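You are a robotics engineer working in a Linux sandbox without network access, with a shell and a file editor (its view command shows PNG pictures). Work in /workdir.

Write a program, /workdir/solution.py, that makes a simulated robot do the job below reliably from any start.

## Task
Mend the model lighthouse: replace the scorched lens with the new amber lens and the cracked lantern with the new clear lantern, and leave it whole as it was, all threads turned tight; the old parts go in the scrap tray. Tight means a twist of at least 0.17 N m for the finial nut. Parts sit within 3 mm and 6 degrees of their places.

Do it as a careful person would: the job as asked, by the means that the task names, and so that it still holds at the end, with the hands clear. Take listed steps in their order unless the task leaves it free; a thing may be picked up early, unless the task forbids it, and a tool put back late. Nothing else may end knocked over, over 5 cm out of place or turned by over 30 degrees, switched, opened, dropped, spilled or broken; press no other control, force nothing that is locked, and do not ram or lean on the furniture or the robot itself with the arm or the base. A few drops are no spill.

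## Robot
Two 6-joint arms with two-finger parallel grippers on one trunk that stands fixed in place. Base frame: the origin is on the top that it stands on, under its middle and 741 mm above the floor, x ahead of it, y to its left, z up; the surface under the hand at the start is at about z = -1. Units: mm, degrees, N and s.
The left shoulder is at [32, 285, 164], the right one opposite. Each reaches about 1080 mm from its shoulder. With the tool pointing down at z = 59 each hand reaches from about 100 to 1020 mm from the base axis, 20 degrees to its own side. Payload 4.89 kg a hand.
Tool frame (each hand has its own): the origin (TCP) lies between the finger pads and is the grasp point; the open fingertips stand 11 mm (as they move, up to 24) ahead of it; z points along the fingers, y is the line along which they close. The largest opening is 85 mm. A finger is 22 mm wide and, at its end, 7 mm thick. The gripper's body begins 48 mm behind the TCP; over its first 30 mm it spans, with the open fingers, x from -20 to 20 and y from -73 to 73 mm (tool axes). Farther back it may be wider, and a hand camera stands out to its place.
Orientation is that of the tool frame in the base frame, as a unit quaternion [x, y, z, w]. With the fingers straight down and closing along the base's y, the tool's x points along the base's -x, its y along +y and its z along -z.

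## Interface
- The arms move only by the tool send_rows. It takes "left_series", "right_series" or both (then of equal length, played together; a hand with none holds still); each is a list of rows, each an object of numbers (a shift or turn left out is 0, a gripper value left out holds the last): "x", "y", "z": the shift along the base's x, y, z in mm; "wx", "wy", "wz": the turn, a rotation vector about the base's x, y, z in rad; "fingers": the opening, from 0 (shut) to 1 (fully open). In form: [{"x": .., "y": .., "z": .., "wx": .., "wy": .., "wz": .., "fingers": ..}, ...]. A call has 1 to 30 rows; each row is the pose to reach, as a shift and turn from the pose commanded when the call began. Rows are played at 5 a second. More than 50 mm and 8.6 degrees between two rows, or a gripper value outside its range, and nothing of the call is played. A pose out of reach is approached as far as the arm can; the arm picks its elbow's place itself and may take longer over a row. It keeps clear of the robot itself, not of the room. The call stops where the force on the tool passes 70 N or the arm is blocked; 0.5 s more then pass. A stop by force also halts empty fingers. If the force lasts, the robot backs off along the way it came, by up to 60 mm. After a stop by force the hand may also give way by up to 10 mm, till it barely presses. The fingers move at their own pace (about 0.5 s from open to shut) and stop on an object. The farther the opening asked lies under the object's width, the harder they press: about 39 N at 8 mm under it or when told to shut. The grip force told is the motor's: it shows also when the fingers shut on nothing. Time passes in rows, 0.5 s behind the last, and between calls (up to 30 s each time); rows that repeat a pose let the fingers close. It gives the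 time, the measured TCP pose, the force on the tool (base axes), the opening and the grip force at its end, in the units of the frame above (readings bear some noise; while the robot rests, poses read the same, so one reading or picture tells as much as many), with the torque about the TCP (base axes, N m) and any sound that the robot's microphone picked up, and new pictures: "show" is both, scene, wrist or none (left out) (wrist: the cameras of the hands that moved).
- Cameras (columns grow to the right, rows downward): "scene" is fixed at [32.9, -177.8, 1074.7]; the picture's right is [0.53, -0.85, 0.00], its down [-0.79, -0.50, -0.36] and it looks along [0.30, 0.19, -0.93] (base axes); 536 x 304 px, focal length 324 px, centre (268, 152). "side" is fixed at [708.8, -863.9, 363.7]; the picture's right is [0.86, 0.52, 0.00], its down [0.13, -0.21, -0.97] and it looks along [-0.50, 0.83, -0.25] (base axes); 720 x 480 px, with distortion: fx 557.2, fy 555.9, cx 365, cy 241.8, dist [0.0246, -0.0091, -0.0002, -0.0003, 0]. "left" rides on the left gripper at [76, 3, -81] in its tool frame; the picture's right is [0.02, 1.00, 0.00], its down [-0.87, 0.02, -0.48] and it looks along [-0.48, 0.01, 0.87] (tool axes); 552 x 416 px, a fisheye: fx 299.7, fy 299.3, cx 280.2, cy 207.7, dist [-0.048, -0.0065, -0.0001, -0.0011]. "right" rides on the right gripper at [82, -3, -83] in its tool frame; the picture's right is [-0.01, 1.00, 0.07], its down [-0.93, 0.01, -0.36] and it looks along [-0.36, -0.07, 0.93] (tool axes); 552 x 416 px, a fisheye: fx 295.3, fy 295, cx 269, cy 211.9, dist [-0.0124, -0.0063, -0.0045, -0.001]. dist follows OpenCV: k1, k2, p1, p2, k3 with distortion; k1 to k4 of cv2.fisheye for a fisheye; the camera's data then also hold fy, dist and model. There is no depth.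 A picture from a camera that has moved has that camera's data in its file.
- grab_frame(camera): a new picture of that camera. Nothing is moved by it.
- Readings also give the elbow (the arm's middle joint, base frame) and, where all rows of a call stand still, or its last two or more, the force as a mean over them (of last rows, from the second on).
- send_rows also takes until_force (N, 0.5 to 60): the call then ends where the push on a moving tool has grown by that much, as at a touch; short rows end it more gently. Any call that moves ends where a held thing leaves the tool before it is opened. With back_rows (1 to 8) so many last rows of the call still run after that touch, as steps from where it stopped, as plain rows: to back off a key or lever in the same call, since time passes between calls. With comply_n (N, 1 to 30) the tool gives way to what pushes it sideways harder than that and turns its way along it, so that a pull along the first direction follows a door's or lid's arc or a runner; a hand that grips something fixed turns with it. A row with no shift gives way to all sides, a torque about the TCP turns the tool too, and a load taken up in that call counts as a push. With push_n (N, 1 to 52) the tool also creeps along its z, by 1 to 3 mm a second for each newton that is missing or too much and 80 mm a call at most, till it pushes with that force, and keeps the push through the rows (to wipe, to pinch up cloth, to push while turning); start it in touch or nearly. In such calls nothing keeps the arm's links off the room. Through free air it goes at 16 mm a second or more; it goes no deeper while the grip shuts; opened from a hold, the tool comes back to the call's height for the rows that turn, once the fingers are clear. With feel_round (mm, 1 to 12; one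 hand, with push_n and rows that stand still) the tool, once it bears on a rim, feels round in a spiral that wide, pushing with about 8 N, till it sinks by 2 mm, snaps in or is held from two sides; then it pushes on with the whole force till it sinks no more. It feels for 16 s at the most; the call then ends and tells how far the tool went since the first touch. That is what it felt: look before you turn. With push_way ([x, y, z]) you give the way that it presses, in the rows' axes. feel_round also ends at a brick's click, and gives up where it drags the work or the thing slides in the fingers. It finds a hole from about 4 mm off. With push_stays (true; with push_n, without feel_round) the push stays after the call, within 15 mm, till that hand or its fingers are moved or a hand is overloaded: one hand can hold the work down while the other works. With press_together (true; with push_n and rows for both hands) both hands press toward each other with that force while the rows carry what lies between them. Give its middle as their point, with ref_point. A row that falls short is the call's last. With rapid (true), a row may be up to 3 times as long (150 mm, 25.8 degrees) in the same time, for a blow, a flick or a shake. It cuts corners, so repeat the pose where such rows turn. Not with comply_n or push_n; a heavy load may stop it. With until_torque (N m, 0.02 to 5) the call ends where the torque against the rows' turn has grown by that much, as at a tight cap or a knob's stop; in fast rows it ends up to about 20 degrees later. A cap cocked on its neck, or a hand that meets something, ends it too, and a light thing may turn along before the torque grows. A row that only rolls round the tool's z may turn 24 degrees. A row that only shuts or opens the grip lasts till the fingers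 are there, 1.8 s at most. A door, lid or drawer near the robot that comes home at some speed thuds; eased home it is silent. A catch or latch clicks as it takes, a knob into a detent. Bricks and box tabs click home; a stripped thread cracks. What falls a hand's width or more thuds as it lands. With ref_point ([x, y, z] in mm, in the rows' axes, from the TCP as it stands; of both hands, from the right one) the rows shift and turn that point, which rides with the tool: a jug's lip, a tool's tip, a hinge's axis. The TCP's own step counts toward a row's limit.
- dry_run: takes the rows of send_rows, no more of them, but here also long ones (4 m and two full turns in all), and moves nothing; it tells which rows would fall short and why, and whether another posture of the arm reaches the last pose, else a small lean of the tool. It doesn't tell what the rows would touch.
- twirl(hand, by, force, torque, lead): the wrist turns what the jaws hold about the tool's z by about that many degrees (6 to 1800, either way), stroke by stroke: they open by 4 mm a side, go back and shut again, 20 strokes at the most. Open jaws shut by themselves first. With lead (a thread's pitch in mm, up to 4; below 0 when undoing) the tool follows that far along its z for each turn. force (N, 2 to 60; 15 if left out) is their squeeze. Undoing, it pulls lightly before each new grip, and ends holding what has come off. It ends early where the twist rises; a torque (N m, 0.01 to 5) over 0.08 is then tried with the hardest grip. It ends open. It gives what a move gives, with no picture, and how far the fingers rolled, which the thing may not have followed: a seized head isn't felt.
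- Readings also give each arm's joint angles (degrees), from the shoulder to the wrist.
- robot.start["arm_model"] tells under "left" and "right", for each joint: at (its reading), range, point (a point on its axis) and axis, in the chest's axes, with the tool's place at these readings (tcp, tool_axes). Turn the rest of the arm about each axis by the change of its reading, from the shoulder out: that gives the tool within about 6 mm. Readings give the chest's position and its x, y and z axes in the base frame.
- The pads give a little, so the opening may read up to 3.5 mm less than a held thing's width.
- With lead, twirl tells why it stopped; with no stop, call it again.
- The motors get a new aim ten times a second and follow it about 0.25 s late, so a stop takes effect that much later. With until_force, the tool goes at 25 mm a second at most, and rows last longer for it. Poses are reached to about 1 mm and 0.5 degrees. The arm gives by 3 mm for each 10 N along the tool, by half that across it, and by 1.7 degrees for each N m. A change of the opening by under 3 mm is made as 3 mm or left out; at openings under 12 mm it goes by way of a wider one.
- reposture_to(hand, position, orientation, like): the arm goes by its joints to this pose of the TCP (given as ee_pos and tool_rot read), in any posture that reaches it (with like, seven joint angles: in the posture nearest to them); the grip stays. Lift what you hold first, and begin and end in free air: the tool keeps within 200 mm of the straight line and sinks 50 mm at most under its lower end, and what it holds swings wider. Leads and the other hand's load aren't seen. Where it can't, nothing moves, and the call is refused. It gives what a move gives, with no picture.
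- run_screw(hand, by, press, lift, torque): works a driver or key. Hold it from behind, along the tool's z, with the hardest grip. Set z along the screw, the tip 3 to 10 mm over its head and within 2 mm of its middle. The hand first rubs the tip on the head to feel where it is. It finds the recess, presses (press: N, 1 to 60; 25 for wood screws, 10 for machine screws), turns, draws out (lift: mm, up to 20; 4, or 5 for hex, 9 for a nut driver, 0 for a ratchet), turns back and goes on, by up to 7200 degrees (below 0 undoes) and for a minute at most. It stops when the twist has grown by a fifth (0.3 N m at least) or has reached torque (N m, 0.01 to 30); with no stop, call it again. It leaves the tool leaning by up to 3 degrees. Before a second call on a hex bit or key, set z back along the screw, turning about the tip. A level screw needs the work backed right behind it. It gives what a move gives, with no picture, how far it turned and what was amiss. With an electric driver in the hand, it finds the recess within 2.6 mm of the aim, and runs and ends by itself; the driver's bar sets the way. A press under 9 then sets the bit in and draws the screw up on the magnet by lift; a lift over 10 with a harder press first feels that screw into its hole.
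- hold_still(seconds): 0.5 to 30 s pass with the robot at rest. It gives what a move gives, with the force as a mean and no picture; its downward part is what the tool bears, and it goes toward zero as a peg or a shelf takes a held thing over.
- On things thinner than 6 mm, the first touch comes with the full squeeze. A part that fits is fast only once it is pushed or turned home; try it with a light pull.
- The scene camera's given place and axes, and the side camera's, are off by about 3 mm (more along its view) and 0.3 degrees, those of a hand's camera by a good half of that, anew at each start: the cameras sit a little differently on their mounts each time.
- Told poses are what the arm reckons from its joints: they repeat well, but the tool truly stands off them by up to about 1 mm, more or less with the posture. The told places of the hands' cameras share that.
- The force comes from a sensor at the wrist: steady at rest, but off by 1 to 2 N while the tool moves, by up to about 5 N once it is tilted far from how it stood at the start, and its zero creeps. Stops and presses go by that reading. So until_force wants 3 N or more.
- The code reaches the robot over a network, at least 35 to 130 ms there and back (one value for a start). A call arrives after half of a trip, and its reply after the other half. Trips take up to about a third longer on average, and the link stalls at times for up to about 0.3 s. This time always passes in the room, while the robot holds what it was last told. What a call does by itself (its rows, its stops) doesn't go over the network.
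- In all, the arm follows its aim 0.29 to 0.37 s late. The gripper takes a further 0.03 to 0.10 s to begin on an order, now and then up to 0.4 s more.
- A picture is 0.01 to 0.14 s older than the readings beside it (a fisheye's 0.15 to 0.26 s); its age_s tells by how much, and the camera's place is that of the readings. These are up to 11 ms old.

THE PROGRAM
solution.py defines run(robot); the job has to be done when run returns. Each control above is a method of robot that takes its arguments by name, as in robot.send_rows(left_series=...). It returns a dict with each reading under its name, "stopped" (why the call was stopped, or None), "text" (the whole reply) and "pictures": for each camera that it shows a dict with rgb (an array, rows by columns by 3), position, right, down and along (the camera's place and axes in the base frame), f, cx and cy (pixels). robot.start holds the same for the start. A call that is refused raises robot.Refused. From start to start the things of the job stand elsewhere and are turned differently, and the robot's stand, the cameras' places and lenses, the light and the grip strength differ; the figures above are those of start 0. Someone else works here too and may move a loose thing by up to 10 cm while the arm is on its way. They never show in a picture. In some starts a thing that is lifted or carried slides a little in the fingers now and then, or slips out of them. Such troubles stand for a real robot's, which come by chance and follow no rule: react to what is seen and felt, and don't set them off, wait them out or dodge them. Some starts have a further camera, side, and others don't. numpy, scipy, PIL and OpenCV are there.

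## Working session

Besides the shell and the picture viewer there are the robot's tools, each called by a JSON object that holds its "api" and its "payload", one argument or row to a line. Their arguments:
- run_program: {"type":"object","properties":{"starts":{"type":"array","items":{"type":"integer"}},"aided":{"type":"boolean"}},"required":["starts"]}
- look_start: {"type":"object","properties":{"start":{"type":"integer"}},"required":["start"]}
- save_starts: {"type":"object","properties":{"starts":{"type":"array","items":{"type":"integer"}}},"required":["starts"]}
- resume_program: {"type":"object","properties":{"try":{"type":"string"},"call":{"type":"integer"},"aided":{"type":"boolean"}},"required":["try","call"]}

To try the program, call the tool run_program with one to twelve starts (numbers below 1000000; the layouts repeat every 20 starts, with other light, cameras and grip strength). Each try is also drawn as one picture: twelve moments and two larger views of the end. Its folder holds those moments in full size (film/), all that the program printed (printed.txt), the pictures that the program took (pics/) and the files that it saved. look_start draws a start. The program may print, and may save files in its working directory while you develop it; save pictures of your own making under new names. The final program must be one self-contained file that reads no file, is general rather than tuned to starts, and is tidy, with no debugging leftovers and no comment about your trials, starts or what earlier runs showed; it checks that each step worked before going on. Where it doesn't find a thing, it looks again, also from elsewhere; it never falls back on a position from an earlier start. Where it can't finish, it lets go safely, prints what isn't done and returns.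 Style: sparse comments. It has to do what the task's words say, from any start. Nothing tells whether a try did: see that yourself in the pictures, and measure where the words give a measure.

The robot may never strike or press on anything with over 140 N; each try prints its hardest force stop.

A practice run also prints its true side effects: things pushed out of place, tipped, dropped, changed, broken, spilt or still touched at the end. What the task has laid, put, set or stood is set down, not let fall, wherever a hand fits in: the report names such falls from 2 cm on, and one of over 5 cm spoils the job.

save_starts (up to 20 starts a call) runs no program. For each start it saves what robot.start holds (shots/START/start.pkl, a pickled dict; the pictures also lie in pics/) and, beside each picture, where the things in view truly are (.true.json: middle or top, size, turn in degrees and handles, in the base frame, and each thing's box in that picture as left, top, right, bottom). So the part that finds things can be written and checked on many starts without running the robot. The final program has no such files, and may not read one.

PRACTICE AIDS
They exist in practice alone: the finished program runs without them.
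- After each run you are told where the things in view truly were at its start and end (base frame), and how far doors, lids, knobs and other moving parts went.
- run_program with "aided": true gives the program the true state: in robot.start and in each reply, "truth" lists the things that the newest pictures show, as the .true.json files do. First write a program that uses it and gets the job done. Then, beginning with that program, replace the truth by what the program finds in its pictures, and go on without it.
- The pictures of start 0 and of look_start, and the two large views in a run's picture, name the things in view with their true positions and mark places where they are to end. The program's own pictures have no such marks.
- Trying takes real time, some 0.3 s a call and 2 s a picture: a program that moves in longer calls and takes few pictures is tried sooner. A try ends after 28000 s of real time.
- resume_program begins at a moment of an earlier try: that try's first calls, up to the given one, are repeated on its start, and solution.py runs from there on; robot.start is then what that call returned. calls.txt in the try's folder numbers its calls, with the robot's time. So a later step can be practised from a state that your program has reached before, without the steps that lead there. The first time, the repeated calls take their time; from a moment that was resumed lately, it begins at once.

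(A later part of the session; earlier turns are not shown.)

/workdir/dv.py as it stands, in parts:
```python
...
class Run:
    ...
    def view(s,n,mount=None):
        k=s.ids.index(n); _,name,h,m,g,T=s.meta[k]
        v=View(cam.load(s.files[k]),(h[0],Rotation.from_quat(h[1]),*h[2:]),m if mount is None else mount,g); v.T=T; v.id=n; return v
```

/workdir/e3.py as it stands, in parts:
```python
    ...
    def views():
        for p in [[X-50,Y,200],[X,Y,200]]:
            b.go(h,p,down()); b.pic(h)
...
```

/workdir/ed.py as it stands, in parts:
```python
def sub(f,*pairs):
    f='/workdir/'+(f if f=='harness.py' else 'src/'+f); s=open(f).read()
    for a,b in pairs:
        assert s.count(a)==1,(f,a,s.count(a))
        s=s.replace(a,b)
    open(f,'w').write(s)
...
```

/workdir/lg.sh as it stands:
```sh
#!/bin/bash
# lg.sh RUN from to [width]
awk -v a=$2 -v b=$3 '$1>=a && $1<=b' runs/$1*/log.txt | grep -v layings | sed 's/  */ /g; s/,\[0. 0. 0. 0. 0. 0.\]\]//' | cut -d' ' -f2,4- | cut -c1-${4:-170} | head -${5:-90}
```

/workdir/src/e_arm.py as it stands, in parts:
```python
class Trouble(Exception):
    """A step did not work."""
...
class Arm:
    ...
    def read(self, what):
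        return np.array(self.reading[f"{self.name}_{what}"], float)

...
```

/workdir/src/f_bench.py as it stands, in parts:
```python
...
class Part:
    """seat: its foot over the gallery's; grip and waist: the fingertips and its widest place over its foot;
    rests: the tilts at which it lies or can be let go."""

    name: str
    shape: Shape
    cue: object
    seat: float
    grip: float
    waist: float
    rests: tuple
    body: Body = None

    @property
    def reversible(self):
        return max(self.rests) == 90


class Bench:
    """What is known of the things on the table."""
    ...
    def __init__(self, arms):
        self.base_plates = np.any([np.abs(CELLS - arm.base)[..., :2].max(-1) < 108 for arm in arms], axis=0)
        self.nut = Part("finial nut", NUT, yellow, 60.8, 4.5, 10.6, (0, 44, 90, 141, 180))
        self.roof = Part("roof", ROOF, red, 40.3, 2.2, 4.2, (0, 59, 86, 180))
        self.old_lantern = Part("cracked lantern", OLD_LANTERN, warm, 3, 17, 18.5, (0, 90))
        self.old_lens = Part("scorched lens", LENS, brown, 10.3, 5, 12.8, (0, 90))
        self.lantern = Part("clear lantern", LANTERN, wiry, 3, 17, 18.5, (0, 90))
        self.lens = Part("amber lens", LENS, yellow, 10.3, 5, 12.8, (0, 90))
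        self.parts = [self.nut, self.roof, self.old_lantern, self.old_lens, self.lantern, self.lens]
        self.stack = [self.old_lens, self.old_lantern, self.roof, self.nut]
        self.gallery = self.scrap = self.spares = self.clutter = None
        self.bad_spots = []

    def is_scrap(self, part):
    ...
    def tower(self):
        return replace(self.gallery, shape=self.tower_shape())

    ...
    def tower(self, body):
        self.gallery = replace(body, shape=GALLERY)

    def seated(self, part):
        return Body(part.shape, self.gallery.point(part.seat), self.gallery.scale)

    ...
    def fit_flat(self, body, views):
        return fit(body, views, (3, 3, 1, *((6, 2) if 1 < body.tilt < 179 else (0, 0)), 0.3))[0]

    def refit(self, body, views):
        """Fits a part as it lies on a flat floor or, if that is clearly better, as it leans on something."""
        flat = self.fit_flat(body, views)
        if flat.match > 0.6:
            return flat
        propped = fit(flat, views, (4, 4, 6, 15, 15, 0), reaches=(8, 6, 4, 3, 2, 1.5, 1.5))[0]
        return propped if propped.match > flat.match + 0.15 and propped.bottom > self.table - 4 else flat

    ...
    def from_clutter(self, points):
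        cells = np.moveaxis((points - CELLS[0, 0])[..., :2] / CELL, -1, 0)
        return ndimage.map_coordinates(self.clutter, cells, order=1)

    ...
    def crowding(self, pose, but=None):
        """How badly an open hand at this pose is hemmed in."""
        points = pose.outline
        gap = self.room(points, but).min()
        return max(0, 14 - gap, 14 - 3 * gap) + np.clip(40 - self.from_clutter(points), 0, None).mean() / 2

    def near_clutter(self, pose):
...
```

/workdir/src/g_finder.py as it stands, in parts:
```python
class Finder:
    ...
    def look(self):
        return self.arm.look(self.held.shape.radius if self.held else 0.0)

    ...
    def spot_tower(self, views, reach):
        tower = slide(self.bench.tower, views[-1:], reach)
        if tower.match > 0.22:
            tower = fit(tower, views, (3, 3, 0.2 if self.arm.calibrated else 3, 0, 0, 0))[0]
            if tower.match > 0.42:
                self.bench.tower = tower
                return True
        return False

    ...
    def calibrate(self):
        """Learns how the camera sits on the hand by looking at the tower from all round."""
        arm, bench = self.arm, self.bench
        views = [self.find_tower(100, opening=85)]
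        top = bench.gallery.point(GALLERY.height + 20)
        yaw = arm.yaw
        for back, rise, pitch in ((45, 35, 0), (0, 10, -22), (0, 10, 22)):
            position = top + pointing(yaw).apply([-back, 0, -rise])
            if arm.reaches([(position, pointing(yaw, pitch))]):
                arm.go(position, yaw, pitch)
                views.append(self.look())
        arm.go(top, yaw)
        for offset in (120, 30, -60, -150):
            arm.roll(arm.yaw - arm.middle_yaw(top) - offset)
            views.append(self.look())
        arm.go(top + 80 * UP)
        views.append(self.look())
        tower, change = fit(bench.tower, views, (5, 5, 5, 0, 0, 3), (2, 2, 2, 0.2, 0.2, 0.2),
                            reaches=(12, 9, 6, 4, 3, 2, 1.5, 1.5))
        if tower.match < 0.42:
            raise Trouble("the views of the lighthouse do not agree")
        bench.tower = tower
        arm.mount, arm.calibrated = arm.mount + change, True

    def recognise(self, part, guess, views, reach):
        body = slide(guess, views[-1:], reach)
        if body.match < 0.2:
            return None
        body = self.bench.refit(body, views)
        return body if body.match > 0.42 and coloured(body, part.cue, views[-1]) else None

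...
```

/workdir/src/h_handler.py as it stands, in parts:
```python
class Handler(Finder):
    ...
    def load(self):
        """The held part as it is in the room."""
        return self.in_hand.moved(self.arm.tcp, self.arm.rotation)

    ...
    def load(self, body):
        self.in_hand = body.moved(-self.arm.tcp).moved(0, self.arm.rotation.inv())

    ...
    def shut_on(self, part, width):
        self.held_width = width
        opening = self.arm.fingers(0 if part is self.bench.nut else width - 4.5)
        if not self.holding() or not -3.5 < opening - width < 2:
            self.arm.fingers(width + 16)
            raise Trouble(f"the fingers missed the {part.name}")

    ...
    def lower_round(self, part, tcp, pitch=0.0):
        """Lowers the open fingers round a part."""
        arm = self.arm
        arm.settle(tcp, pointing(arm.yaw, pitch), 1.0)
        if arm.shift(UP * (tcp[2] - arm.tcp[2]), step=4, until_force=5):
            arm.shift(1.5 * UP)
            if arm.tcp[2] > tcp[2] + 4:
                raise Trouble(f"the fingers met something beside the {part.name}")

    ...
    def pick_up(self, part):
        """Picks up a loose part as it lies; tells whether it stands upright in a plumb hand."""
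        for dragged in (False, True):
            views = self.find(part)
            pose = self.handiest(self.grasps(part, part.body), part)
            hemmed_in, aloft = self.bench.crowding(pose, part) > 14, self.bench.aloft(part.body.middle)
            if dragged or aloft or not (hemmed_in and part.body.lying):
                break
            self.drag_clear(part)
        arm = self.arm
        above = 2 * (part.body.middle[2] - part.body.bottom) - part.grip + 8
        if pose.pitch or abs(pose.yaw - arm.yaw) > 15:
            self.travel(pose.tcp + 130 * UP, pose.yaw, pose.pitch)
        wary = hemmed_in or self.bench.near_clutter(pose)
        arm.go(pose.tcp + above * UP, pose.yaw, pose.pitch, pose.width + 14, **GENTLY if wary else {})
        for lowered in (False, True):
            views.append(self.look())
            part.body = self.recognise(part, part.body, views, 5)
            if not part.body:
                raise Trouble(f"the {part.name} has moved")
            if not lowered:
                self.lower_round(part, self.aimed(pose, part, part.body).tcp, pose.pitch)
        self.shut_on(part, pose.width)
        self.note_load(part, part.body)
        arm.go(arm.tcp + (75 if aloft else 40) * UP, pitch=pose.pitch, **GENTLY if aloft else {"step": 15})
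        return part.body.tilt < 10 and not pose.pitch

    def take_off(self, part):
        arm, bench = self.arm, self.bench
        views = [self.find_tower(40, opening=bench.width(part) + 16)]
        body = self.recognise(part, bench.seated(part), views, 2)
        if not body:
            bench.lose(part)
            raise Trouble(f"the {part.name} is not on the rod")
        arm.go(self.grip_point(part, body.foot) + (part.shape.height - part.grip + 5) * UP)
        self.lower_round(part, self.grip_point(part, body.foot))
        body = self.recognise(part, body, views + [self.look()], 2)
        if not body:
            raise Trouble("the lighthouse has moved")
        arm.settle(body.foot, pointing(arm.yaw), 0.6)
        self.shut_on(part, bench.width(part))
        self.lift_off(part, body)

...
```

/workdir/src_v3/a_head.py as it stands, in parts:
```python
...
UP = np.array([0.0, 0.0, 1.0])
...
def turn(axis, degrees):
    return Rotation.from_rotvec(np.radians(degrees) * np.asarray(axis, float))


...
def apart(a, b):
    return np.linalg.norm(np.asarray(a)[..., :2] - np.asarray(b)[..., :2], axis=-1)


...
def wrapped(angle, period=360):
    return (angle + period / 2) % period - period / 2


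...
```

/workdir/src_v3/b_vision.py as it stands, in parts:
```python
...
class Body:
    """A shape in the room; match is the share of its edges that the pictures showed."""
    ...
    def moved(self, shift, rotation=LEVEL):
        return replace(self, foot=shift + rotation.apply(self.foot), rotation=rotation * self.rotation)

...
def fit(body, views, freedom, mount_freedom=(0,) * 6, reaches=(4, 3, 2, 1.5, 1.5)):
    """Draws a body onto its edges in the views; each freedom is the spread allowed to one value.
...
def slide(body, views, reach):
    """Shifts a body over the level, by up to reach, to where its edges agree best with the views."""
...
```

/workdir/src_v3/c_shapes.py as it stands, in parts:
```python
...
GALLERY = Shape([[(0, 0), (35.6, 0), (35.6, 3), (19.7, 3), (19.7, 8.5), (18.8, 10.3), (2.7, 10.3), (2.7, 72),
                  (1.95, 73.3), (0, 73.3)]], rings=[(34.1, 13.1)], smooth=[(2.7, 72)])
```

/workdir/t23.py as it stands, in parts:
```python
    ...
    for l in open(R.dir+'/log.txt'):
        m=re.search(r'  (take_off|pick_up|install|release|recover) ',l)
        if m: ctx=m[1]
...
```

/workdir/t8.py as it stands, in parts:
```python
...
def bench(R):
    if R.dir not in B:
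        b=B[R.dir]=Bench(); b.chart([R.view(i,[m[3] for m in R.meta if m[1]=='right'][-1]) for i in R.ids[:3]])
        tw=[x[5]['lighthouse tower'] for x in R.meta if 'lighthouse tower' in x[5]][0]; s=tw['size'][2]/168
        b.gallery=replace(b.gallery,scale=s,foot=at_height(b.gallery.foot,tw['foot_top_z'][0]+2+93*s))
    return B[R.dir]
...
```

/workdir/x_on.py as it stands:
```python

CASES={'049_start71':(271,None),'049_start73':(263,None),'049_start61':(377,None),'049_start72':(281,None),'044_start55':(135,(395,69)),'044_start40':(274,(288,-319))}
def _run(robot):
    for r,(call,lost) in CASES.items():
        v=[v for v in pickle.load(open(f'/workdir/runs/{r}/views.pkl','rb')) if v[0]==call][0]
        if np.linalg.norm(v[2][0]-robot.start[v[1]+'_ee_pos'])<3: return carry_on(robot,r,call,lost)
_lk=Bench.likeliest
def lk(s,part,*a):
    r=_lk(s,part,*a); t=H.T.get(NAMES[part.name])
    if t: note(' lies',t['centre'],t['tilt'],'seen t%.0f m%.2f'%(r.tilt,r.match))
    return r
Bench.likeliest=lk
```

View /workdir/v/m.png

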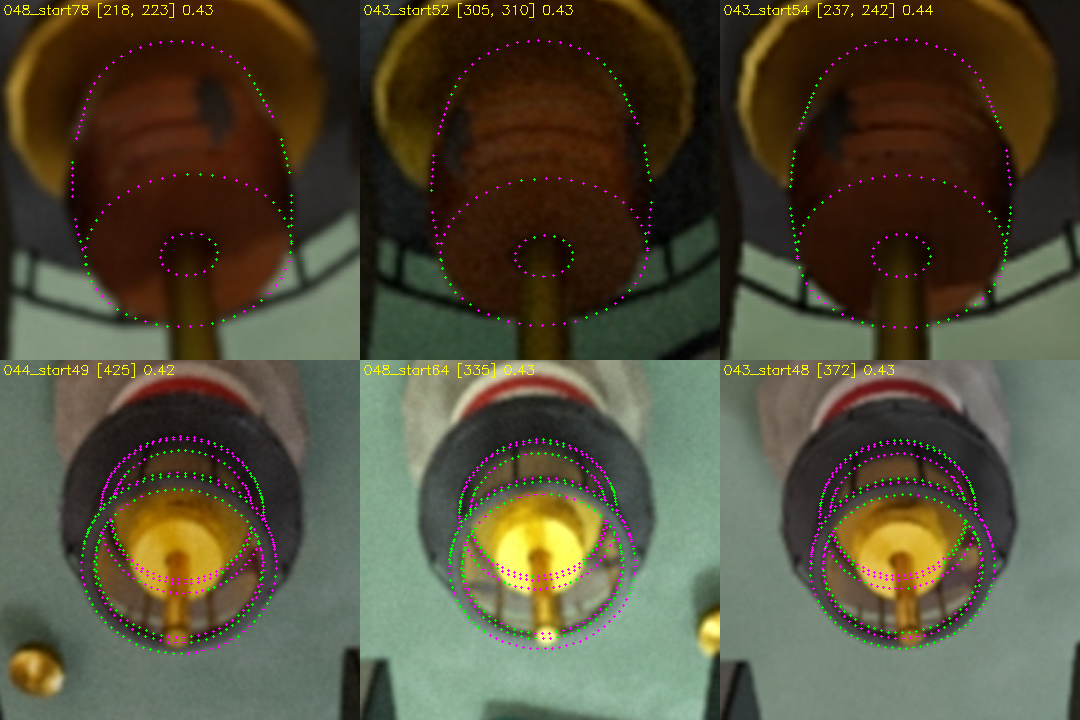

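```bash
cd /workdir && cat > t24.py <<'E'
from dv import *
import re
res={}
def add(k,x,w): res.setdefault(k,[]).append((float(x),w))
for d in sorted(glob.glob('runs/0*_start*')):
    if d[5:8] not in('039','043','044','048','049','056','060'): continue
    L=open(d+'/log.txt').read().split('\n'); step=''
    for i,l in enumerate(L[:-4]):
        w=d[5:]+'@'+l[:4].strip()
        m=re.match(r'.{12}(park|discard|install|fasten|check_scrap) ([a-z ]+)',l)
        if m: step=m[1][:4]+' '+m[2].strip()
        g=lambda s:(re.search(r' m(-?[\d.]+)\)',s) or [0,None])[1]
        m=re.search(r' spot_tower \[(.*)\] (\d+)',l)
        if m and g(L[i+1]) and int(m[2])<20:
            add(('tower slide',step,m[2]),g(L[i+1]),w)
            if ' fit ' in L[i+2]: add(('tower fit',step,m[2]),g(L[i+2]),w)
        m=re.search(r' recognise ([a-z ]+) B.*\] (\d) $',l)
        if m and g(L[i+1]) and m[2]!='4': add(('rec slide',m[1],m[2]),g(L[i+1]),w)
        m=re.search(r'likeliest \[([a-z ]+),.*-> B\(\[(.*?)\] s\S+ t0.0 m([\d.]+)\) .*@\d+ \[(.*?)\]',l)
        if m and apart(np.array(m[2].split(),float),np.array(m[4].split(','),float))<4: add(('find',m[1]),m[3],w)
        if '<- see_nut' in l: add(('see_nut',),g(L[i-1]),w)
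        if re.search(r' fit \[(V\d+,){6}',l): add(('calib',),g(l),w)
for k in sorted(res):
    r=sorted(res[k]); print(*k,len(r),[x for x,_ in r[:5]],r[len(r)//2][0],r[0][1])
E
python3 t24.py
```

```text
calib 59 [0.65, 0.66, 0.67, 0.68, 0.68] 0.77 048_start78@42
find amber lens 52 [0.64, 0.73, 0.73, 0.79, 0.79] 0.91 044_start57@310
find clear lantern 47 [0.62, 0.63, 0.63, 0.64, 0.66] 0.74 060_start89@280
find cracked lantern 7 [0.81, 0.82, 0.83, 0.84, 0.86] 0.84 044_start40@215
find finial nut 57 [0.77, 0.79, 0.81, 0.82, 0.83] 0.92 039_start35@400
find roof 58 [0.8, 0.8, 0.81, 0.81, 0.82] 0.92 044_start49@201
find scorched lens 10 [0.78, 0.82, 0.85, 0.85, 0.86] 0.86 044_start40@350
rec slide amber lens 2 4 [0.57, 0.57, 0.58, 0.61] 0.58 049_start70@369
rec slide amber lens 3 42 [0.45, 0.5, 0.51, 0.51, 0.51] 0.57 044_start43@440
rec slide amber lens 5 205 [0.05, 0.51, 0.53, 0.54, 0.54] 0.67 056_start77@452
rec slide clear lantern 2 2 [0.38, 0.39] 0.39 056_start83@654
rec slide clear lantern 3 40 [0.28, 0.31, 0.34, 0.35, 0.35] 0.37 043_start52@435
rec slide clear lantern 5 91 [0.02, 0.51, 0.52, 0.54, 0.54] 0.6 039_start37@311
rec slide cracked lantern 2 92 [0.4, 0.42, 0.43, 0.43, 0.43] 0.51 044_start49@235
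rec slide cracked lantern 5 10 [0.6, 0.6, 0.61, 0.61, 0.61] 0.64 044_start49@277
rec slide finial nut 5 209 [0.37, 0.38, 0.4, 0.4, 0.4] 0.56 039_start37@461
rec slide roof 2 98 [0.59, 0.62, 0.64, 0.64, 0.64] 0.7 049_start72@175
rec slide roof 3 40 [0.66, 0.67, 0.68, 0.69, 0.69] 0.71 044_start43@542
rec slide roof 5 187 [0.03, 0.44, 0.61, 0.65, 0.68] 0.75 060_start89@328
rec slide scorched lens 2 94 [0.23, 0.26, 0.26, 0.29, 0.31] 0.44 049_start72@234
rec slide scorched lens 5 15 [0.5, 0.54, 0.56, 0.57, 0.62] 0.65 044_start57@284
see_nut 162 [0.23, 0.25, 0.26, 0.26, 0.27] 0.88 039_start37@89
tower fit disc cracked lantern 14 46 [0.6, 0.63, 0.64, 0.64, 0.64] 0.72 048_start78@187
tower fit disc scorched lens 14 48 [0.54, 0.56, 0.62, 0.62, 0.62] 0.69 048_start78@218
tower fit fast finial nut 14 93 [0.55, 0.56, 0.56, 0.57, 0.57] 0.66 043_start48@555
tower fit fast finial nut 3 54 [0.51, 0.53, 0.54, 0.55, 0.55] 0.64 043_start52@633
tower fit fast finial nut 5 80 [0.49, 0.5, 0.5, 0.51, 0.51] 0.55 060_start86@477
tower fit inst amber lens 14 53 [0.64, 0.67, 0.67, 0.68, 0.69] 0.71 044_start57@326
tower fit inst amber lens 3 45 [0.61, 0.62, 0.64, 0.65, 0.65] 0.69 043_start51@304
tower fit inst clear lantern 14 48 [0.55, 0.61, 0.62, 0.65, 0.66] 0.69 056_start83@654
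tower fit inst clear lantern 3 41 [0.61, 0.62, 0.63, 0.63, 0.63] 0.66 043_start52@402
tower fit inst roof 14 44 [0.48, 0.49, 0.5, 0.5, 0.51] 0.56 060_start88@371
tower fit park finial nut 14 166 [0.53, 0.53, 0.53, 0.53, 0.54] 0.76 056_start76@347
tower fit park finial nut 3 114 [0.49, 0.5, 0.51, 0.53, 0.53] 0.72 056_start76@678
tower fit park finial nut 5 70 [0.6, 0.6, 0.6, 0.61, 0.61] 0.68 060_start88@136
tower fit park roof 14 49 [0.63, 0.67, 0.7, 0.71, 0.71] 0.76 049_start68@156
tower slide disc cracked lantern 14 46 [0.48, 0.51, 0.51, 0.51, 0.53] 0.56 044_start40@179
tower slide disc scorched lens 14 48 [0.48, 0.48, 0.49, 0.49, 0.5] 0.57 044_start49@301
tower slide fast finial nut 14 93 [0.51, 0.53, 0.54, 0.54, 0.55] 0.63 060_start88@553
tower slide fast finial nut 3 54 [0.42, 0.43, 0.43, 0.45, 0.46] 0.56 043_start54@536
tower slide fast finial nut 5 80 [0.45, 0.46, 0.47, 0.47, 0.48] 0.51 060_start81@523
tower slide inst amber lens 14 53 [0.59, 0.6, 0.61, 0.61, 0.62] 0.65 043_start52@352
tower slide inst amber lens 3 45 [0.58, 0.59, 0.6, 0.6, 0.6] 0.62 043_start52@356
tower slide inst clear lantern 14 48 [0.47, 0.57, 0.6, 0.6, 0.62] 0.67 056_start83@654
tower slide inst clear lantern 3 41 [0.56, 0.57, 0.57, 0.58, 0.58] 0.61 060_start90@324
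tower slide inst roof 14 44 [0.47, 0.51, 0.51, 0.52, 0.52] 0.55 048_start63@424
tower slide park finial nut 14 166 [0.48, 0.49, 0.49, 0.49, 0.5] 0.65 056_start76@347
tower slide park finial nut 3 114 [0.45, 0.45, 0.46, 0.46, 0.47] 0.58 056_start76@519
tower slide park finial nut 5 70 [0.53, 0.53, 0.54, 0.54, 0.55] 0.58 060_start89@101
tower slide park roof 14 49 [0.59, 0.59, 0.61, 0.61, 0.61] 0.65 043_start52@245
```

```bash
cd /workdir && cat > t25.py <<'E'
from dv import *
import re,types
out=pickle.load(open('t23.pkl','rb')); res={}
B=Bench([types.SimpleNamespace(base=np.zeros(3))]); P={p.name:p for p in B.parts}
def score(part,guess,views,reach=3):
    b=slide(guess,views[-1:],reach); return b.match,B.fit_flat(b,views).match,B.refit(b,views).match
for ctx,name,run,vs,foot,scale,m in out:
    if ctx=='pick_up' or run[:3] in('044','056'): continue
    R=Run(run); V=[R.view(n) for n in vs]; part=P[name]
    B.gallery=Body(GALLERY,foot-part.seat*scale*UP,scale)
    order=[B.old_lens,B.old_lantern,B.roof] if ctx=='take_off' else [B.lens,B.lantern,B.roof]
    if part not in order: continue
    B.stack=order[:order.index(part)+1]
    if len(V)==1 and part is not B.roof:
        nxt=order[order.index(part)+1]; res.setdefault('absent '+nxt.name,[]).append(score(nxt,B.seated(nxt),V))
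    if len(V)==2:
        t=slide(B.tower,V[-1:],3); res.setdefault('tower low '+name,[]).append((t.match,fit(t,V,(3,3,.2,0,0,0))[0].match))
    if len(V)==1:
        for d in(25,50):
            t=slide(B.tower.moved(turn(UP,np.random.rand()*360).apply([d,0,0])),V,14); res.setdefault('tower off %d'%d,[]).append((t.match,fit(t,V,(3,3,.2,0,0,0))[0].match))
    if name=='amber lens':
        n=[int(l.split()[0]) for l in open(R.dir+'/log.txt') if '<- find_tower' in l and int(l.split()[0])<vs[0]][-1]
        res.setdefault('absent lens',[]).append(score(part,B.seated(part),[R.view(n)]))
for k,r in res.items(): print(k,len(r),*np.percentile(r,[0,50,90,100],axis=0).T)
E
timeout 570 python3 t25.py
```

```text
tower off 25 215 [0.09 0.16 0.27 0.35] [0.09 0.2  0.28 0.41]
tower off 50 215 [-0.02  0.06  0.11  0.19] [0.03 0.11 0.17 0.26]
tower low roof 38 [0.55 0.63 0.65 0.67] [0.63 0.71 0.76 0.77]
absent roof 71 [0.07 0.17 0.21 0.24] [0.19 0.26 0.32 0.35] [0.19 0.26 0.33 0.41]
tower low cracked lantern 38 [0.47 0.54 0.57 0.59] [0.53 0.64 0.7  0.72]
absent cracked lantern 38 [0.09 0.14 0.15 0.17] [0.11 0.17 0.2  0.21] [0.11 0.17 0.24 0.38]
tower low scorched lens 38 [0.47 0.55 0.61 0.67] [0.55 0.64 0.69 0.72]
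absent clear lantern 35 [0.16 0.21 0.24 0.25] [0.15 0.2  0.23 0.25] [0.15 0.2  0.23 0.25]
absent lens 35 [0.1  0.16 0.2  0.23] [0.13 0.21 0.24 0.27] [0.13 0.22 0.35 0.39]
```

```bash
cd /workdir && python3 - <<'E'
from ed import *
sub('f_bench.py',('''    rests: tuple
''','''    rests: tuple
    least_match: float = 0.42
'''),('LANTERN, wiry, 3, 17, 18.5, (0, 90))','LANTERN, wiry, 3, 17, 18.5, (0, 90), least_match=0.33)'))
sub('g_finder.py',('''        if body.match < 0.2:
            return None''','''        if body.match < 0.15:
            return None'''),('body.match > 0.42 and coloured','body.match > part.least_match and coloured'),
('''            if tower.match > 0.42:''','''            if tower.match > 0.39:'''))
sub('h_handler.py',('''        body = self.recognise(part, body, views + [self.look()], 2)
        if not body:
            raise Trouble("the lighthouse has moved")
''','''        views.append(self.look())
        if not self.spot_tower(views, 3):
            raise Trouble("the lighthouse has moved")
        body = bench.fit_flat(body, views)
'''))
E
./mk.sh final; python3 lint.py; sed -i "s/^SALT=.*/SALT='d'; NDROPS=4; CHOICE=[1,2,3,4,5,6,7,8]/" x_drops.py; ./mk.sh dev x_drops.py
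```

```text
undefined set()
once []
attrs {'setter'}
long [] 1624
```

{"api": "run_program", "payload": {
  "starts": [92,93,94,95,96,97,98,99],
  "aided": true
}}

```text
start 92: the program ran to its end; ended at 1066 s after 837 calls; force stops 0; side effects: none; picture: runs/061_start92/film.png
truly, at the start (base frame, mm): lighthouse tower middle [215.0, 10.0, 79.0], turned -97.0 degrees; amber lens middle [291.0, 262.0, 15.0], turned 9.0 degrees; clear lantern middle [253.0, 175.0, 20.0], turned -160.0 degrees; lantern roof middle [214.0, 10.0, 138.0], turned -97.0 degrees; finial nut middle [214.0, 10.0, 160.0], turned -97.0 degrees; cracked lantern middle [214.0, 10.0, 110.0], turned -97.0 degrees; scrap tray top [334.0, -259.0, 2.0], turned -74.0 degrees; small spray bottle middle [538.0, 202.0, 110.0], turned 21.0 degrees; red t-shirt middle [408.0, 444.0, 39.0], its own corners (two of the hem, then the upper outer ends) [[400.0, 518.0, 3.0], [425.0, 434.0, 3.0], [306.0, 418.0, 3.0], [483.0, 506.0, 3.0]], the middle of its top edge [344.0, 364.0, 6.0], 16% lying open; scrap tray middle [334.0, -259.0, 10.0], turned -74.0 degrees; shirt basket middle [398.0, 447.0, 27.0], turned -174.0 degrees
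truly, at the end (base frame, mm): lighthouse tower middle [216.0, 11.0, 79.0], turned -97.0 degrees; amber lens middle [215.0, 11.0, 111.0], turned 9.0 degrees; clear lantern middle [215.0, 11.0, 110.0], turned -157.0 degrees; lantern roof middle [215.0, 11.0, 138.0], turned 165.0 degrees; finial nut middle [215.0, 10.0, 160.0], turned 77.0 degrees; scorched lens middle [337.0, -206.0, 13.0], turned 106.0 degrees; cracked lantern middle [360.0, -291.0, 20.0], turned -129.0 degrees; scrap tray top [334.0, -259.0, 2.0], turned -74.0 degrees; scrap tray middle [334.0, -259.0, 10.0], turned -74.0 degrees
The lighthouse is mended.
[167] DROP roof z241 -> 302,-49,8 t180
[332] DROP lens z110 -> 332,-268,14 t90
[503] DROP roof z190 -> 109,75,8 t0
[602] DROP nut z240 -> 662,-323,10 t90
cpu 51

start 93: the program ran to its end; ended at 1043 s after 893 calls; force stops 0; side effects: none; picture: runs/061_start93/film.png
truly, at the start (base frame, mm): lighthouse tower middle [315.0, 18.0, 77.0], turned -122.0 degrees; amber lens middle [324.0, 235.0, 14.0], turned -47.0 degrees; clear lantern middle [310.0, 144.0, 20.0], turned 4.0 degrees; lantern roof middle [315.0, 18.0, 135.0], turned -122.0 degrees; finial nut middle [315.0, 18.0, 156.0], turned -122.0 degrees; cracked lantern middle [315.0, 18.0, 107.0], turned -122.0 degrees; scrap tray top [332.0, -275.0, 3.0], turned -117.0 degrees; water jug middle [537.0, 220.0, 103.0], turned -6.0 degrees; red t-shirt middle [424.0, 450.0, 40.0], its own corners (two of the hem, then the upper outer ends) [[422.0, 524.0, 4.0], [441.0, 439.0, 4.0], [321.0, 431.0, 3.0], [504.0, 507.0, 3.0]], the middle of its top edge [356.0, 375.0, 7.0], 16% lying open; scrap tray middle [332.0, -275.0, 11.0], turned -117.0 degrees
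truly, at the end (base frame, mm): lighthouse tower middle [314.0, 21.0, 77.0], turned -130.0 degrees; amber lens middle [314.0, 21.0, 108.0], turned -50.0 degrees; clear lantern middle [314.0, 21.0, 107.0], turned 2.0 degrees; lantern roof middle [314.0, 21.0, 135.0], turned -95.0 degrees; finial nut middle [314.0, 21.0, 156.0], turned -94.0 degrees; scorched lens middle [332.0, -317.0, 15.0], turned 164.0 degrees; cracked lantern middle [355.0, -249.0, 20.0], turned -117.0 degrees; scrap tray top [333.0, -275.0, 3.0], turned -117.0 degrees
The lighthouse is mended.
[142] TROUBLE in travel : the right arm did not get to [312.  19. 240.]
[189] DROP nut z240 -> 427,-100,9 t141
[406] DROP lens z72 -> 325,236,14 t0
[498] DROP lantern z156
[615] DROP nut z240 -> 506,-85,9 t141
cpu 41

start 94: the program ran to its end; ended at 452 s after 357 calls; force stops 0; side effects: lh old lens was dropped, not set down; picture: runs/061_start94/film.png
truly, at the start (base frame, mm): lighthouse tower middle [339.0, 92.0, 68.0], turned -80.0 degrees; amber lens middle [281.0, 314.0, 6.0], turned -127.0 degrees; clear lantern middle [285.0, 237.0, 12.0], turned 105.0 degrees; lantern roof middle [338.0, 91.0, 125.0], turned -80.0 degrees; finial nut middle [338.0, 91.0, 147.0], turned -80.0 degrees; cracked lantern middle [338.0, 91.0, 98.0], turned -80.0 degrees; scrap tray top [265.0, -112.0, -6.0], turned -52.0 degrees; washing-up liquid middle [586.0, -159.0, 103.0], turned -12.0 degrees; book middle [547.0, 263.0, 113.0], turned -57.0 degrees; red t-shirt middle [382.0, 519.0, 31.0], its own corners (two of the hem, then the upper outer ends) [[376.0, 592.0, -4.0], [399.0, 508.0, -4.0], [280.0, 494.0, -5.0], [459.0, 579.0, -5.0]], the middle of its top edge [317.0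, 440.0, -2.0], 16% lying open; shirt basket middle [373.0, 522.0, 19.0], turned -175.0 degrees; scrap tray middle [265.0, -112.0, 2.0], turned -52.0 degrees
truly, at the end (base frame, mm): lighthouse tower middle [339.0, 92.0, 68.0], turned -78.0 degrees; amber lens middle [281.0, 314.0, 6.0], turned -127.0 degrees; clear lantern middle [285.0, 237.0, 12.0], turned 105.0 degrees; lantern roof middle [455.0, 25.0, 0.0], turned -77.0 degrees; finial nut middle [392.0, -32.0, 2.0], turned 122.0 degrees; scorched lens middle [301.0, -18.0, 2.0], turned -80.0 degrees; cracked lantern middle [300.0, -124.0, 12.0], turned -101.0 degrees; scrap tray top [266.0, -111.0, -6.0], turned -52.0 degrees; scrap tray middle [266.0, -111.0, 2.0], turned -52.0 degrees; washing-up liquid middle [586.0, -159.0, 103.0], turned -12.0 degrees; spares tray middle [290.0, 270.0, -4.0], turned -98.0 degrees; book middle [547.0, 263.0, 113.0], turned -57.0 degrees
Stopped: the fingers met something beside the scorched lens. Not done: put the scorched lens in the scrap tray; fit the amber lens; fit the clear lantern; put the roof back; screw the finial nut tight; check that the cracked lantern is in the tray; check that the scorched lens is in the tray.
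[175] DROP roof z233
[253] DROP lens z232 -> 301,-18,2 t0
[283] TROUBLE in lower_round : the fingers met something beside the scorched lens
[295] TROUBLE in lower_round : the fingers met something beside the scorched lens
[307] TROUBLE in lower_round : the fingers met something beside the scorched lens
[319] TROUBLE in lower_round : the fingers met something beside the scorched lens
[331] TROUBLE in lower_round : the fingers met something beside the scorched lens
[343] TROUBLE in lower_round : the fingers met something beside the scorched lens
[355] TROUBLE in lower_round : the fingers met something beside the scorched lens
cpu 10

start 95: the program ran to its end; ended at 793 s after 636 calls; force stops 0; side effects: none; picture: runs/061_start95/film.png
truly, at the start (base frame, mm): lighthouse tower middle [187.0, 42.0, 78.0], turned -68.0 degrees; amber lens middle [303.0, 280.0, 13.0], turned 21.0 degrees; clear lantern middle [338.0, 180.0, 19.0], turned 147.0 degrees; lantern roof middle [187.0, 41.0, 138.0], turned -68.0 degrees; finial nut middle [187.0, 41.0, 160.0], turned -68.0 degrees; cracked lantern middle [187.0, 41.0, 109.0], turned -68.0 degrees; scrap tray top [429.0, -172.0, 0.0], turned -84.0 degrees; cleaner bottle middle [650.0, -67.0, 122.0], turned 147.0 degrees; red t-shirt middle [430.0, 495.0, 37.0], its own corners (two of the hem, then the upper outer ends) [[423.0, 569.0, 2.0], [447.0, 485.0, 2.0], [328.0, 470.0, 1.0], [506.0, 557.0, 1.0]], the middle of its top edge [366.0, 416.0, 5.0], 16% lying open; scrap tray middle [429.0, -172.0, 9.0], turned -84.0 degrees; shirt basket middle [420.0, 498.0, 25.0], turned -174.0 degrees
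truly, at the end (base frame, mm): lighthouse tower middle [187.0, 43.0, 78.0], turned -68.0 degrees; amber lens middle [187.0, 43.0, 110.0], turned 26.0 degrees; clear lantern middle [187.0, 43.0, 109.0], turned 147.0 degrees; lantern roof middle [186.0, 42.0, 138.0], turned -75.0 degrees; finial nut middle [186.0, 42.0, 160.0], turned 148.0 degrees; scorched lens middle [448.0, -121.0, 13.0], turned -120.0 degrees; cracked lantern middle [450.0, -203.0, 19.0], turned -126.0 degrees; scrap tray top [430.0, -172.0, 0.0], turned -84.0 degrees
The lighthouse is mended.
[177] DROP roof z170
[262] DROP lens z29
[292] DROP lens z202 -> 185,57,110 t0
[410] DROP lantern z80 -> 339,181,19 t0
cpu 26

start 96: the program ran to its end; ended at 1088 s after 810 calls; force stops 0; side effects: none; picture: runs/061_start96/film.png
truly, at the start (base frame, mm): lighthouse tower middle [344.0, -37.0, 73.0], turned -86.0 degrees; amber lens middle [330.0, 251.0, 8.0], turned 169.0 degrees; clear lantern middle [309.0, 189.0, 14.0], turned 180.0 degrees; lantern roof middle [343.0, -37.0, 133.0], turned -86.0 degrees; finial nut middle [343.0, -37.0, 155.0], turned -86.0 degrees; cracked lantern middle [343.0, -37.0, 104.0], turned -86.0 degrees; scrap tray top [265.0, -241.0, -4.0], turned -108.0 degrees; book middle [534.0, 118.0, 92.0], turned -143.0 degrees; red t-shirt middle [469.0, 437.0, 33.0], its own corners (two of the hem, then the upper outer ends) [[478.0, 510.0, -3.0], [484.0, 423.0, -3.0], [365.0, 433.0, -3.0], [557.0, 482.0, -3.0]], the middle of its top edge [391.0, 374.0, 0.0], 16% lying open; spares tray middle [311.0, 208.0, -3.0], turned -98.0 degrees; shirt basket middle [461.0, 442.0, 21.0], turned 174.0 degrees
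truly, at the end (base frame, mm): lighthouse tower middle [345.0, -37.0, 73.0], turned -85.0 degrees; amber lens middle [345.0, -38.0, 105.0], turned 172.0 degrees; clear lantern middle [345.0, -38.0, 104.0], turned -20.0 degrees; lantern roof middle [345.0, -37.0, 133.0], turned 139.0 degrees; finial nut middle [345.0, -38.0, 155.0], turned -23.0 degrees; scorched lens middle [286.0, -264.0, 9.0], turned -97.0 degrees; cracked lantern middle [288.0, -214.0, 14.0], turned -30.0 degrees; scrap tray top [265.0, -241.0, -4.0], turned -108.0 degrees; book middle [534.0, 118.0, 92.0], turned -143.0 degrees
The lighthouse is mended.
[151] DROP nut z195
[202] DROP roof z235 -> 344,-37,220 t0
[442] DROP lantern z234 -> 300,95,15 t90
[537] slid clear lantern [-0.49  1.08 -3.98] tilt 59.9 m0.80
[647] DROP nut z61 -> 449,-124,4 t0
cpu 45

start 97: the program ran to its end; ended at 795 s after 663 calls; force stops 0; side effects: none; picture: runs/061_start97/film.png
truly, at the start (base frame, mm): lighthouse tower middle [364.0, -20.0, 76.0], turned -120.0 degrees; amber lens middle [283.0, 243.0, 10.0], turned -117.0 degrees; clear lantern middle [291.0, 150.0, 16.0], turned 7.0 degrees; lantern roof middle [363.0, -20.0, 137.0], turned -120.0 degrees; finial nut middle [363.0, -20.0, 160.0], turned -120.0 degrees; cracked lantern middle [363.0, -20.0, 108.0], turned -120.0 degrees; scrap tray top [296.0, -253.0, -3.0], turned -103.0 degrees; red t-shirt middle [390.0, 456.0, 34.0], its own corners (two of the hem, then the upper outer ends) [[388.0, 530.0, -1.0], [407.0, 444.0, -1.0], [287.0, 436.0, -2.0], [470.0, 512.0, -2.0]], the middle of its top edge [322.0, 380.0, 1.0], 16% lying open; polishing cloth middle [391.0, -466.0, 11.0], its own corners [[470.0,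 -483.0, -6.0], [484.0, -408.0, 6.0], [282.0, -470.0, -6.0], [368.0, -582.0, -6.0]], 29% lying open; shirt basket middle [381.0, 459.0, 22.0], turned -178.0 degrees; scrap tray middle [296.0, -253.0, 6.0], turned -103.0 degrees
truly, at the end (base frame, mm): lighthouse tower middle [363.0, -19.0, 76.0], turned -120.0 degrees; amber lens middle [363.0, -19.0, 109.0], turned -132.0 degrees; clear lantern middle [363.0, -19.0, 108.0], turned 1.0 degrees; lantern roof middle [363.0, -18.0, 137.0], turned -122.0 degrees; finial nut middle [363.0, -19.0, 160.0], turned 91.0 degrees; scorched lens middle [308.0, -299.0, 10.0], turned -120.0 degrees; cracked lantern middle [317.0, -228.0, 16.0], turned -160.0 degrees; scrap tray top [296.0, -253.0, -3.0], turned -103.0 degrees
The lighthouse is mended.
[151] DROP roof z194
[199] DROP lantern z106 -> 312,-228,16 t0
[297] DROP lens z236 -> 322,52,6 t0
[439] DROP roof z57 -> 455,-117,4 t0
[475] TROUBLE in travel : the right arm did not get to [ 455. -117.  235.]
cpu 32

start 98: the program ran to its end; ended at 1013 s after 758 calls; force stops 0; side effects: none; picture: runs/061_start98/film.png
truly, at the start (base frame, mm): lighthouse tower middle [303.0, 31.0, 76.0], turned -62.0 degrees; amber lens middle [370.0, 257.0, 11.0], turned 56.0 degrees; clear lantern middle [340.0, 162.0, 17.0], turned -98.0 degrees; lantern roof middle [302.0, 31.0, 136.0], turned -62.0 degrees; finial nut middle [302.0, 31.0, 158.0], turned -62.0 degrees; cracked lantern middle [302.0, 31.0, 107.0], turned -62.0 degrees; scrap tray top [389.0, -235.0, -2.0], turned -59.0 degrees; thick bleach bottle middle [597.0, 159.0, 127.0], turned 16.0 degrees; red t-shirt middle [473.0, 460.0, 36.0], its own corners (two of the hem, then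 the upper outer ends) [[479.0, 534.0, 0.0], [488.0, 447.0, 0.0], [368.0, 453.0, 0.0], [558.0, 508.0, 0.0]], the middle of its top edge [396.0, 393.0, 3.0], 16% lying open; scrap tray middle [389.0, -235.0, 6.0], turned -59.0 degrees; cleaner bottle middle [588.0, -470.0, 120.0], turned 161.0 degrees; shirt basket middle [464.0, 465.0, 27.0], turned 176.0 degrees; spares tray middle [347.0, 212.0, 0.0], turned -103.0 degrees
truly, at the end (base frame, mm): lighthouse tower middle [304.0, 30.0, 76.0], turned -61.0 degrees; amber lens middle [304.0, 30.0, 108.0], turned 56.0 degrees; clear lantern middle [303.0, 30.0, 107.0], turned 39.0 degrees; lantern roof middle [304.0, 30.0, 135.0], turned -62.0 degrees; finial nut middle [303.0, 30.0, 158.0], turned -12.0 degrees; scorched lens middle [386.0, -191.0, 10.0], turned -105.0 degrees; cracked lantern middle [423.0, -258.0, 16.0], turned -88.0 degrees; scrap tray top [390.0, -234.0, -2.0], turned -59.0 degrees
The lighthouse is mended.
[245] DROP lens z106 -> 350,-264,10 t90
[332] DROP lens z68 -> 369,257,11 t0
[418] DROP lantern z210 -> 180,-60,17 t90
[585] DROP nut z64 -> 285,-104,6 t0
cpu 29

start 99: the program ran to its end; ended at 1046 s after 849 calls; force stops 0; side effects: none; picture: runs/061_start99/film.png
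truly, at the start (base frame, mm): lighthouse tower middle [335.0, -73.0, 80.0], turned -122.0 degrees; amber lens middle [308.0, 182.0, 16.0], turned -47.0 degrees; clear lantern middle [313.0, 112.0, 22.0], turned -86.0 degrees; lantern roof middle [335.0, -74.0, 138.0], turned -122.0 degrees; finial nut middle [334.0, -73.0, 160.0], turned -122.0 degrees; cracked lantern middle [334.0, -74.0, 110.0], turned -122.0 degrees; scrap tray top [390.0, -309.0, 3.0], turned -58.0 degrees; small spray bottle middle [535.0, 179.0, 112.0], turned 135.0 degrees; cleaner bottle middle [628.0, -101.0, 125.0], turned -63.0 degrees; scrap tray middle [390.0, -309.0, 12.0], turned -58.0 degrees; washing-up liquid middle [694.0, -437.0, 112.0], turned -140.0 degrees; spares tray middle [319.0, 164.0, 5.0], turned -93.0 degrees; red t-shirt middle [419.0, 395.0, 41.0], its own corners (two of the hem, then the upper outer ends) [[412.0, 468.0, 5.0], [437.0, 385.0, 5.0], [318.0, 369.0, 5.0], [495.0, 457.0, 5.0]], the middle of its top edge [356.0, 315.0, 8.0], 16% lying open; polishing cloth middle [482.0, -525.0, 17.0], its own corners [[562.0, -536.0, 0.0], [571.0, -461.0, 12.0], [373.0, -535.0, 0.0], [466.0, -642.0, 0.0]], 29% lying open
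truly, at the end (base frame, mm): lighthouse tower middle [337.0, -73.0, 80.0], turned -130.0 degrees; amber lens middle [337.0, -74.0, 111.0], turned -61.0 degrees; clear lantern middle [337.0, -73.0, 110.0], turned -102.0 degrees; lantern roof middle [336.0, -73.0, 138.0], turned -126.0 degrees; finial nut middle [337.0, -73.0, 160.0], turned -55.0 degrees; scorched lens middle [390.0, -267.0, 16.0], turned -115.0 degrees; cracked lantern middle [419.0, -333.0, 21.0], turned -133.0 degrees; scrap tray top [390.0, -309.0, 3.0], turned -58.0 degrees
The lighthouse is mended.
[196] DROP roof z51 -> 220,-4,9 t0
[286] DROP lens z186
[334] DROP lens z72 -> 303,180,16 t0
[504] DROP nut z240 -> 403,-142,10 t141
[607] TROUBLE in travel : the right arm did not get to [ 236. -164.  240.]
cpu 37
```

```bash
cd /workdir; ./lg.sh 061_start93 142 142 260; ./lg.sh 061_start97 475 475 260 3; ./lg.sh 061_start99 607 607 260 3; grep find_tray runs/061_start94/log.txt; ./lg.sh 061_start94 270 283 190 | grep -v "fit \|slide"; cat > t26.py <<'E'
from dv import *
R=Run('061_start94'); ids=[i for i in R.ids if 268<i<284]
cv2.imwrite('v/m.png',np.hstack([R.view(n).rgb[:,60:-60,::-1] for n in ids[-3:]]))
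E
python3 t26.py
```

```text
142 > r 2 [311.8, 18.6, 240.6] j7 -167.7 F [-0.1, 0.1, 0.0] Tz 0.01 w 0.0 g 25.4 stopped in row 2 (right hand): the held thing left the tool; the comma {'heard': 'thud'}
142 thud
142 !! TROUBLE in travel : the right arm did not get to [312. 19. 240.]
142 recover 
142 withdraw 
475 > r 5 [455.2, -116.9, 205.4] j7 -69.7 F [-0.1, 0.1, 0.0] Tz -0.01 w 49.9 g 0.1 stopped in row 5 (right hand): the held thing left the tool; the comma 
475 !! TROUBLE in travel : the right arm did not get to [ 455. -117. 235.]
475 recover 
607 > r 5 [236.1, -164.5, 240.0] j7 -99.9 F [0.4, -0.9, -0.3] Tz -0.01 w 0.0 g 54.7 stopped in row 5 (right hand): the held thing left the tool; the comma {'heard': 'thud'}
607 thud
607 !! TROUBLE in travel : the right arm did not get to [ 236. -164. 240.]
  12   16.0   find_tray . -> Tray([ 268. -108.],126)
  12   16.0   find_tray . -> Tray([292. 268.],84)
 225  277.4     find_tray . -> Tray([ 268. -108.],126)
271 <- look_down_on V271
271 likeliest [scorched lens,[300.07 -18.61 -7.65],[V271]] -> B([300.8 -17.61 -7.78] s0.933 t0.0 m0.85) scorched lens@271 [301.0, -18.0, 2.0] z[-10.0, 14.0] yaw-80.0 tilt0
271 look_down_on scorched lens [300.8 -17.61 -7.65] -57.49 
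271 employ . 
271 handiest . scorched lens 
272 <- handiest P([300.8 -17.61 21.53] y123 p0 w23 c14)
272 travel [300.8 -17.61 111.53] 122.54 {'opening': np.float64(38.95467181884441)}
273 > r 4 [300.4, -18.1, 232.9] j7 99.9 F [0.0, -0.1, -0.2] Tz -0.02 w 38.7 g 0.1 
274 > r 23 [300.4, -18.0, 232.3] j7 -80.1 F [0.2, 0.2, -0.1] Tz 0.0 w 38.7 g 0.1 
275 > r 4 [300.9, -17.6, 111.0] j7 -80.3 F [0.2, 0.2, 0.3] Tz 0.02 w 38.7 g 0.1 
277 <- look_down_on V277
277 likeliest [scorched lens,[300.07 -18.61 -7.65],[V271,V277]] -> B([301.09 -17.99 -8.74] s0.933 t0.0 m0.85) scorched lens@277 [301.0, -18.0, 2.0] z[-10.0, 14.0] yaw-80.0 tilt0
277 coloured . -> True
277 <- find [V271,V277]
277 handiest . scorched lens 
278 <- handiest P([301.09 -17.99 19.59] y123 p0 w23 c14)
279 > r 2 [301.1, -17.4, 46.6] j7 -80.1 F [0.4, -0.3, 0.2] Tz 0.01 w 38.7 g 0.0 
281 recognise scorched lens B([301.09 -17.99 -8.74] s0.933 t0.0 m0.85) [V271,V277,V281] 5 
281 coloured . -> True
281 <- recognise B([301.06 -17.88 -8.87] s0.932 t0.0 m0.86)
281 lower_round scorched lens [301.06 -17.88 19.46] 0 
282 > r 7 {'until_force': 5} [300.9, -17.5, 37.3] j7 -80.1 F [-0.5, 0.2, 2.2] Tz -0.01 w 35.9 g 0.6 stopped in row 5 (right hand): the force on the tool changed by as muc 
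283 > r 1 [301.1, -17.6, 38.3] j7 -80.1 F [0.2, 0.4, 0.6] Tz 0.01 w 35.9 g 0.0 
283 !! TROUBLE in lower_round : the fingers met something beside the scorched lens
283 recover 
283 withdraw 
```

View /workdir/v/m.png

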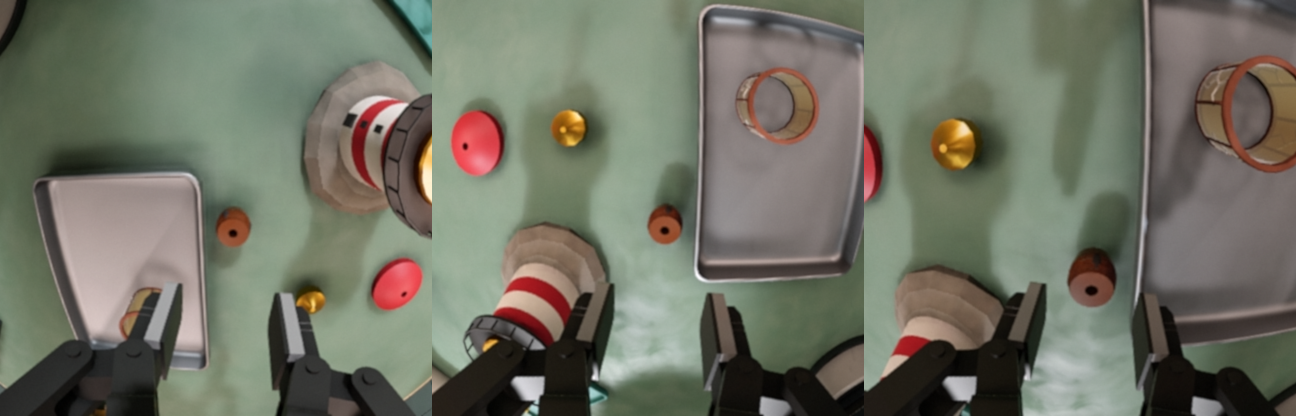

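```bash
cd /workdir && python3 - <<'E'
from ed import *
sub('f_bench.py',('        self.bad_spots = []\n','        self.bad_spots, self.bad_grasps = [], []\n'),
('''        return max(0, 14 - gap, 14 - 3 * gap) + np.clip(40 - self.from_clutter(points), 0, None).mean() / 2
''','''        failures = sum(apart(pose.tcp, bad.tcp) < 15 and abs(wrapped(pose.yaw - bad.yaw, 180)) < 25
                       for bad in self.bad_grasps)
        clutter = np.clip(40 - self.from_clutter(points), 0, None).mean()
        return max(0, 14 - gap, 14 - 3 * gap) + clutter / 2 + 20 * failures
'''))
sub('h_handler.py',('''        arm = self.arm
        above = 2''','''        arm = self.arm
        self.bench.bad_grasps.append(pose)  # until it has worked
        above = 2'''),('''        self.shut_on(part, pose.width)
''','''        self.shut_on(part, pose.width)
        self.bench.bad_grasps.remove(pose)
'''))
E
sed -i "s/^CASES=.*/CASES={'061_start94':(277,(301,-18)),'044_start55':(135,(395,69)),'044_start40':(274,(288,-319))}/" x_on.py; ./mk.sh dev x_on.py
```

```text
(no output)
```

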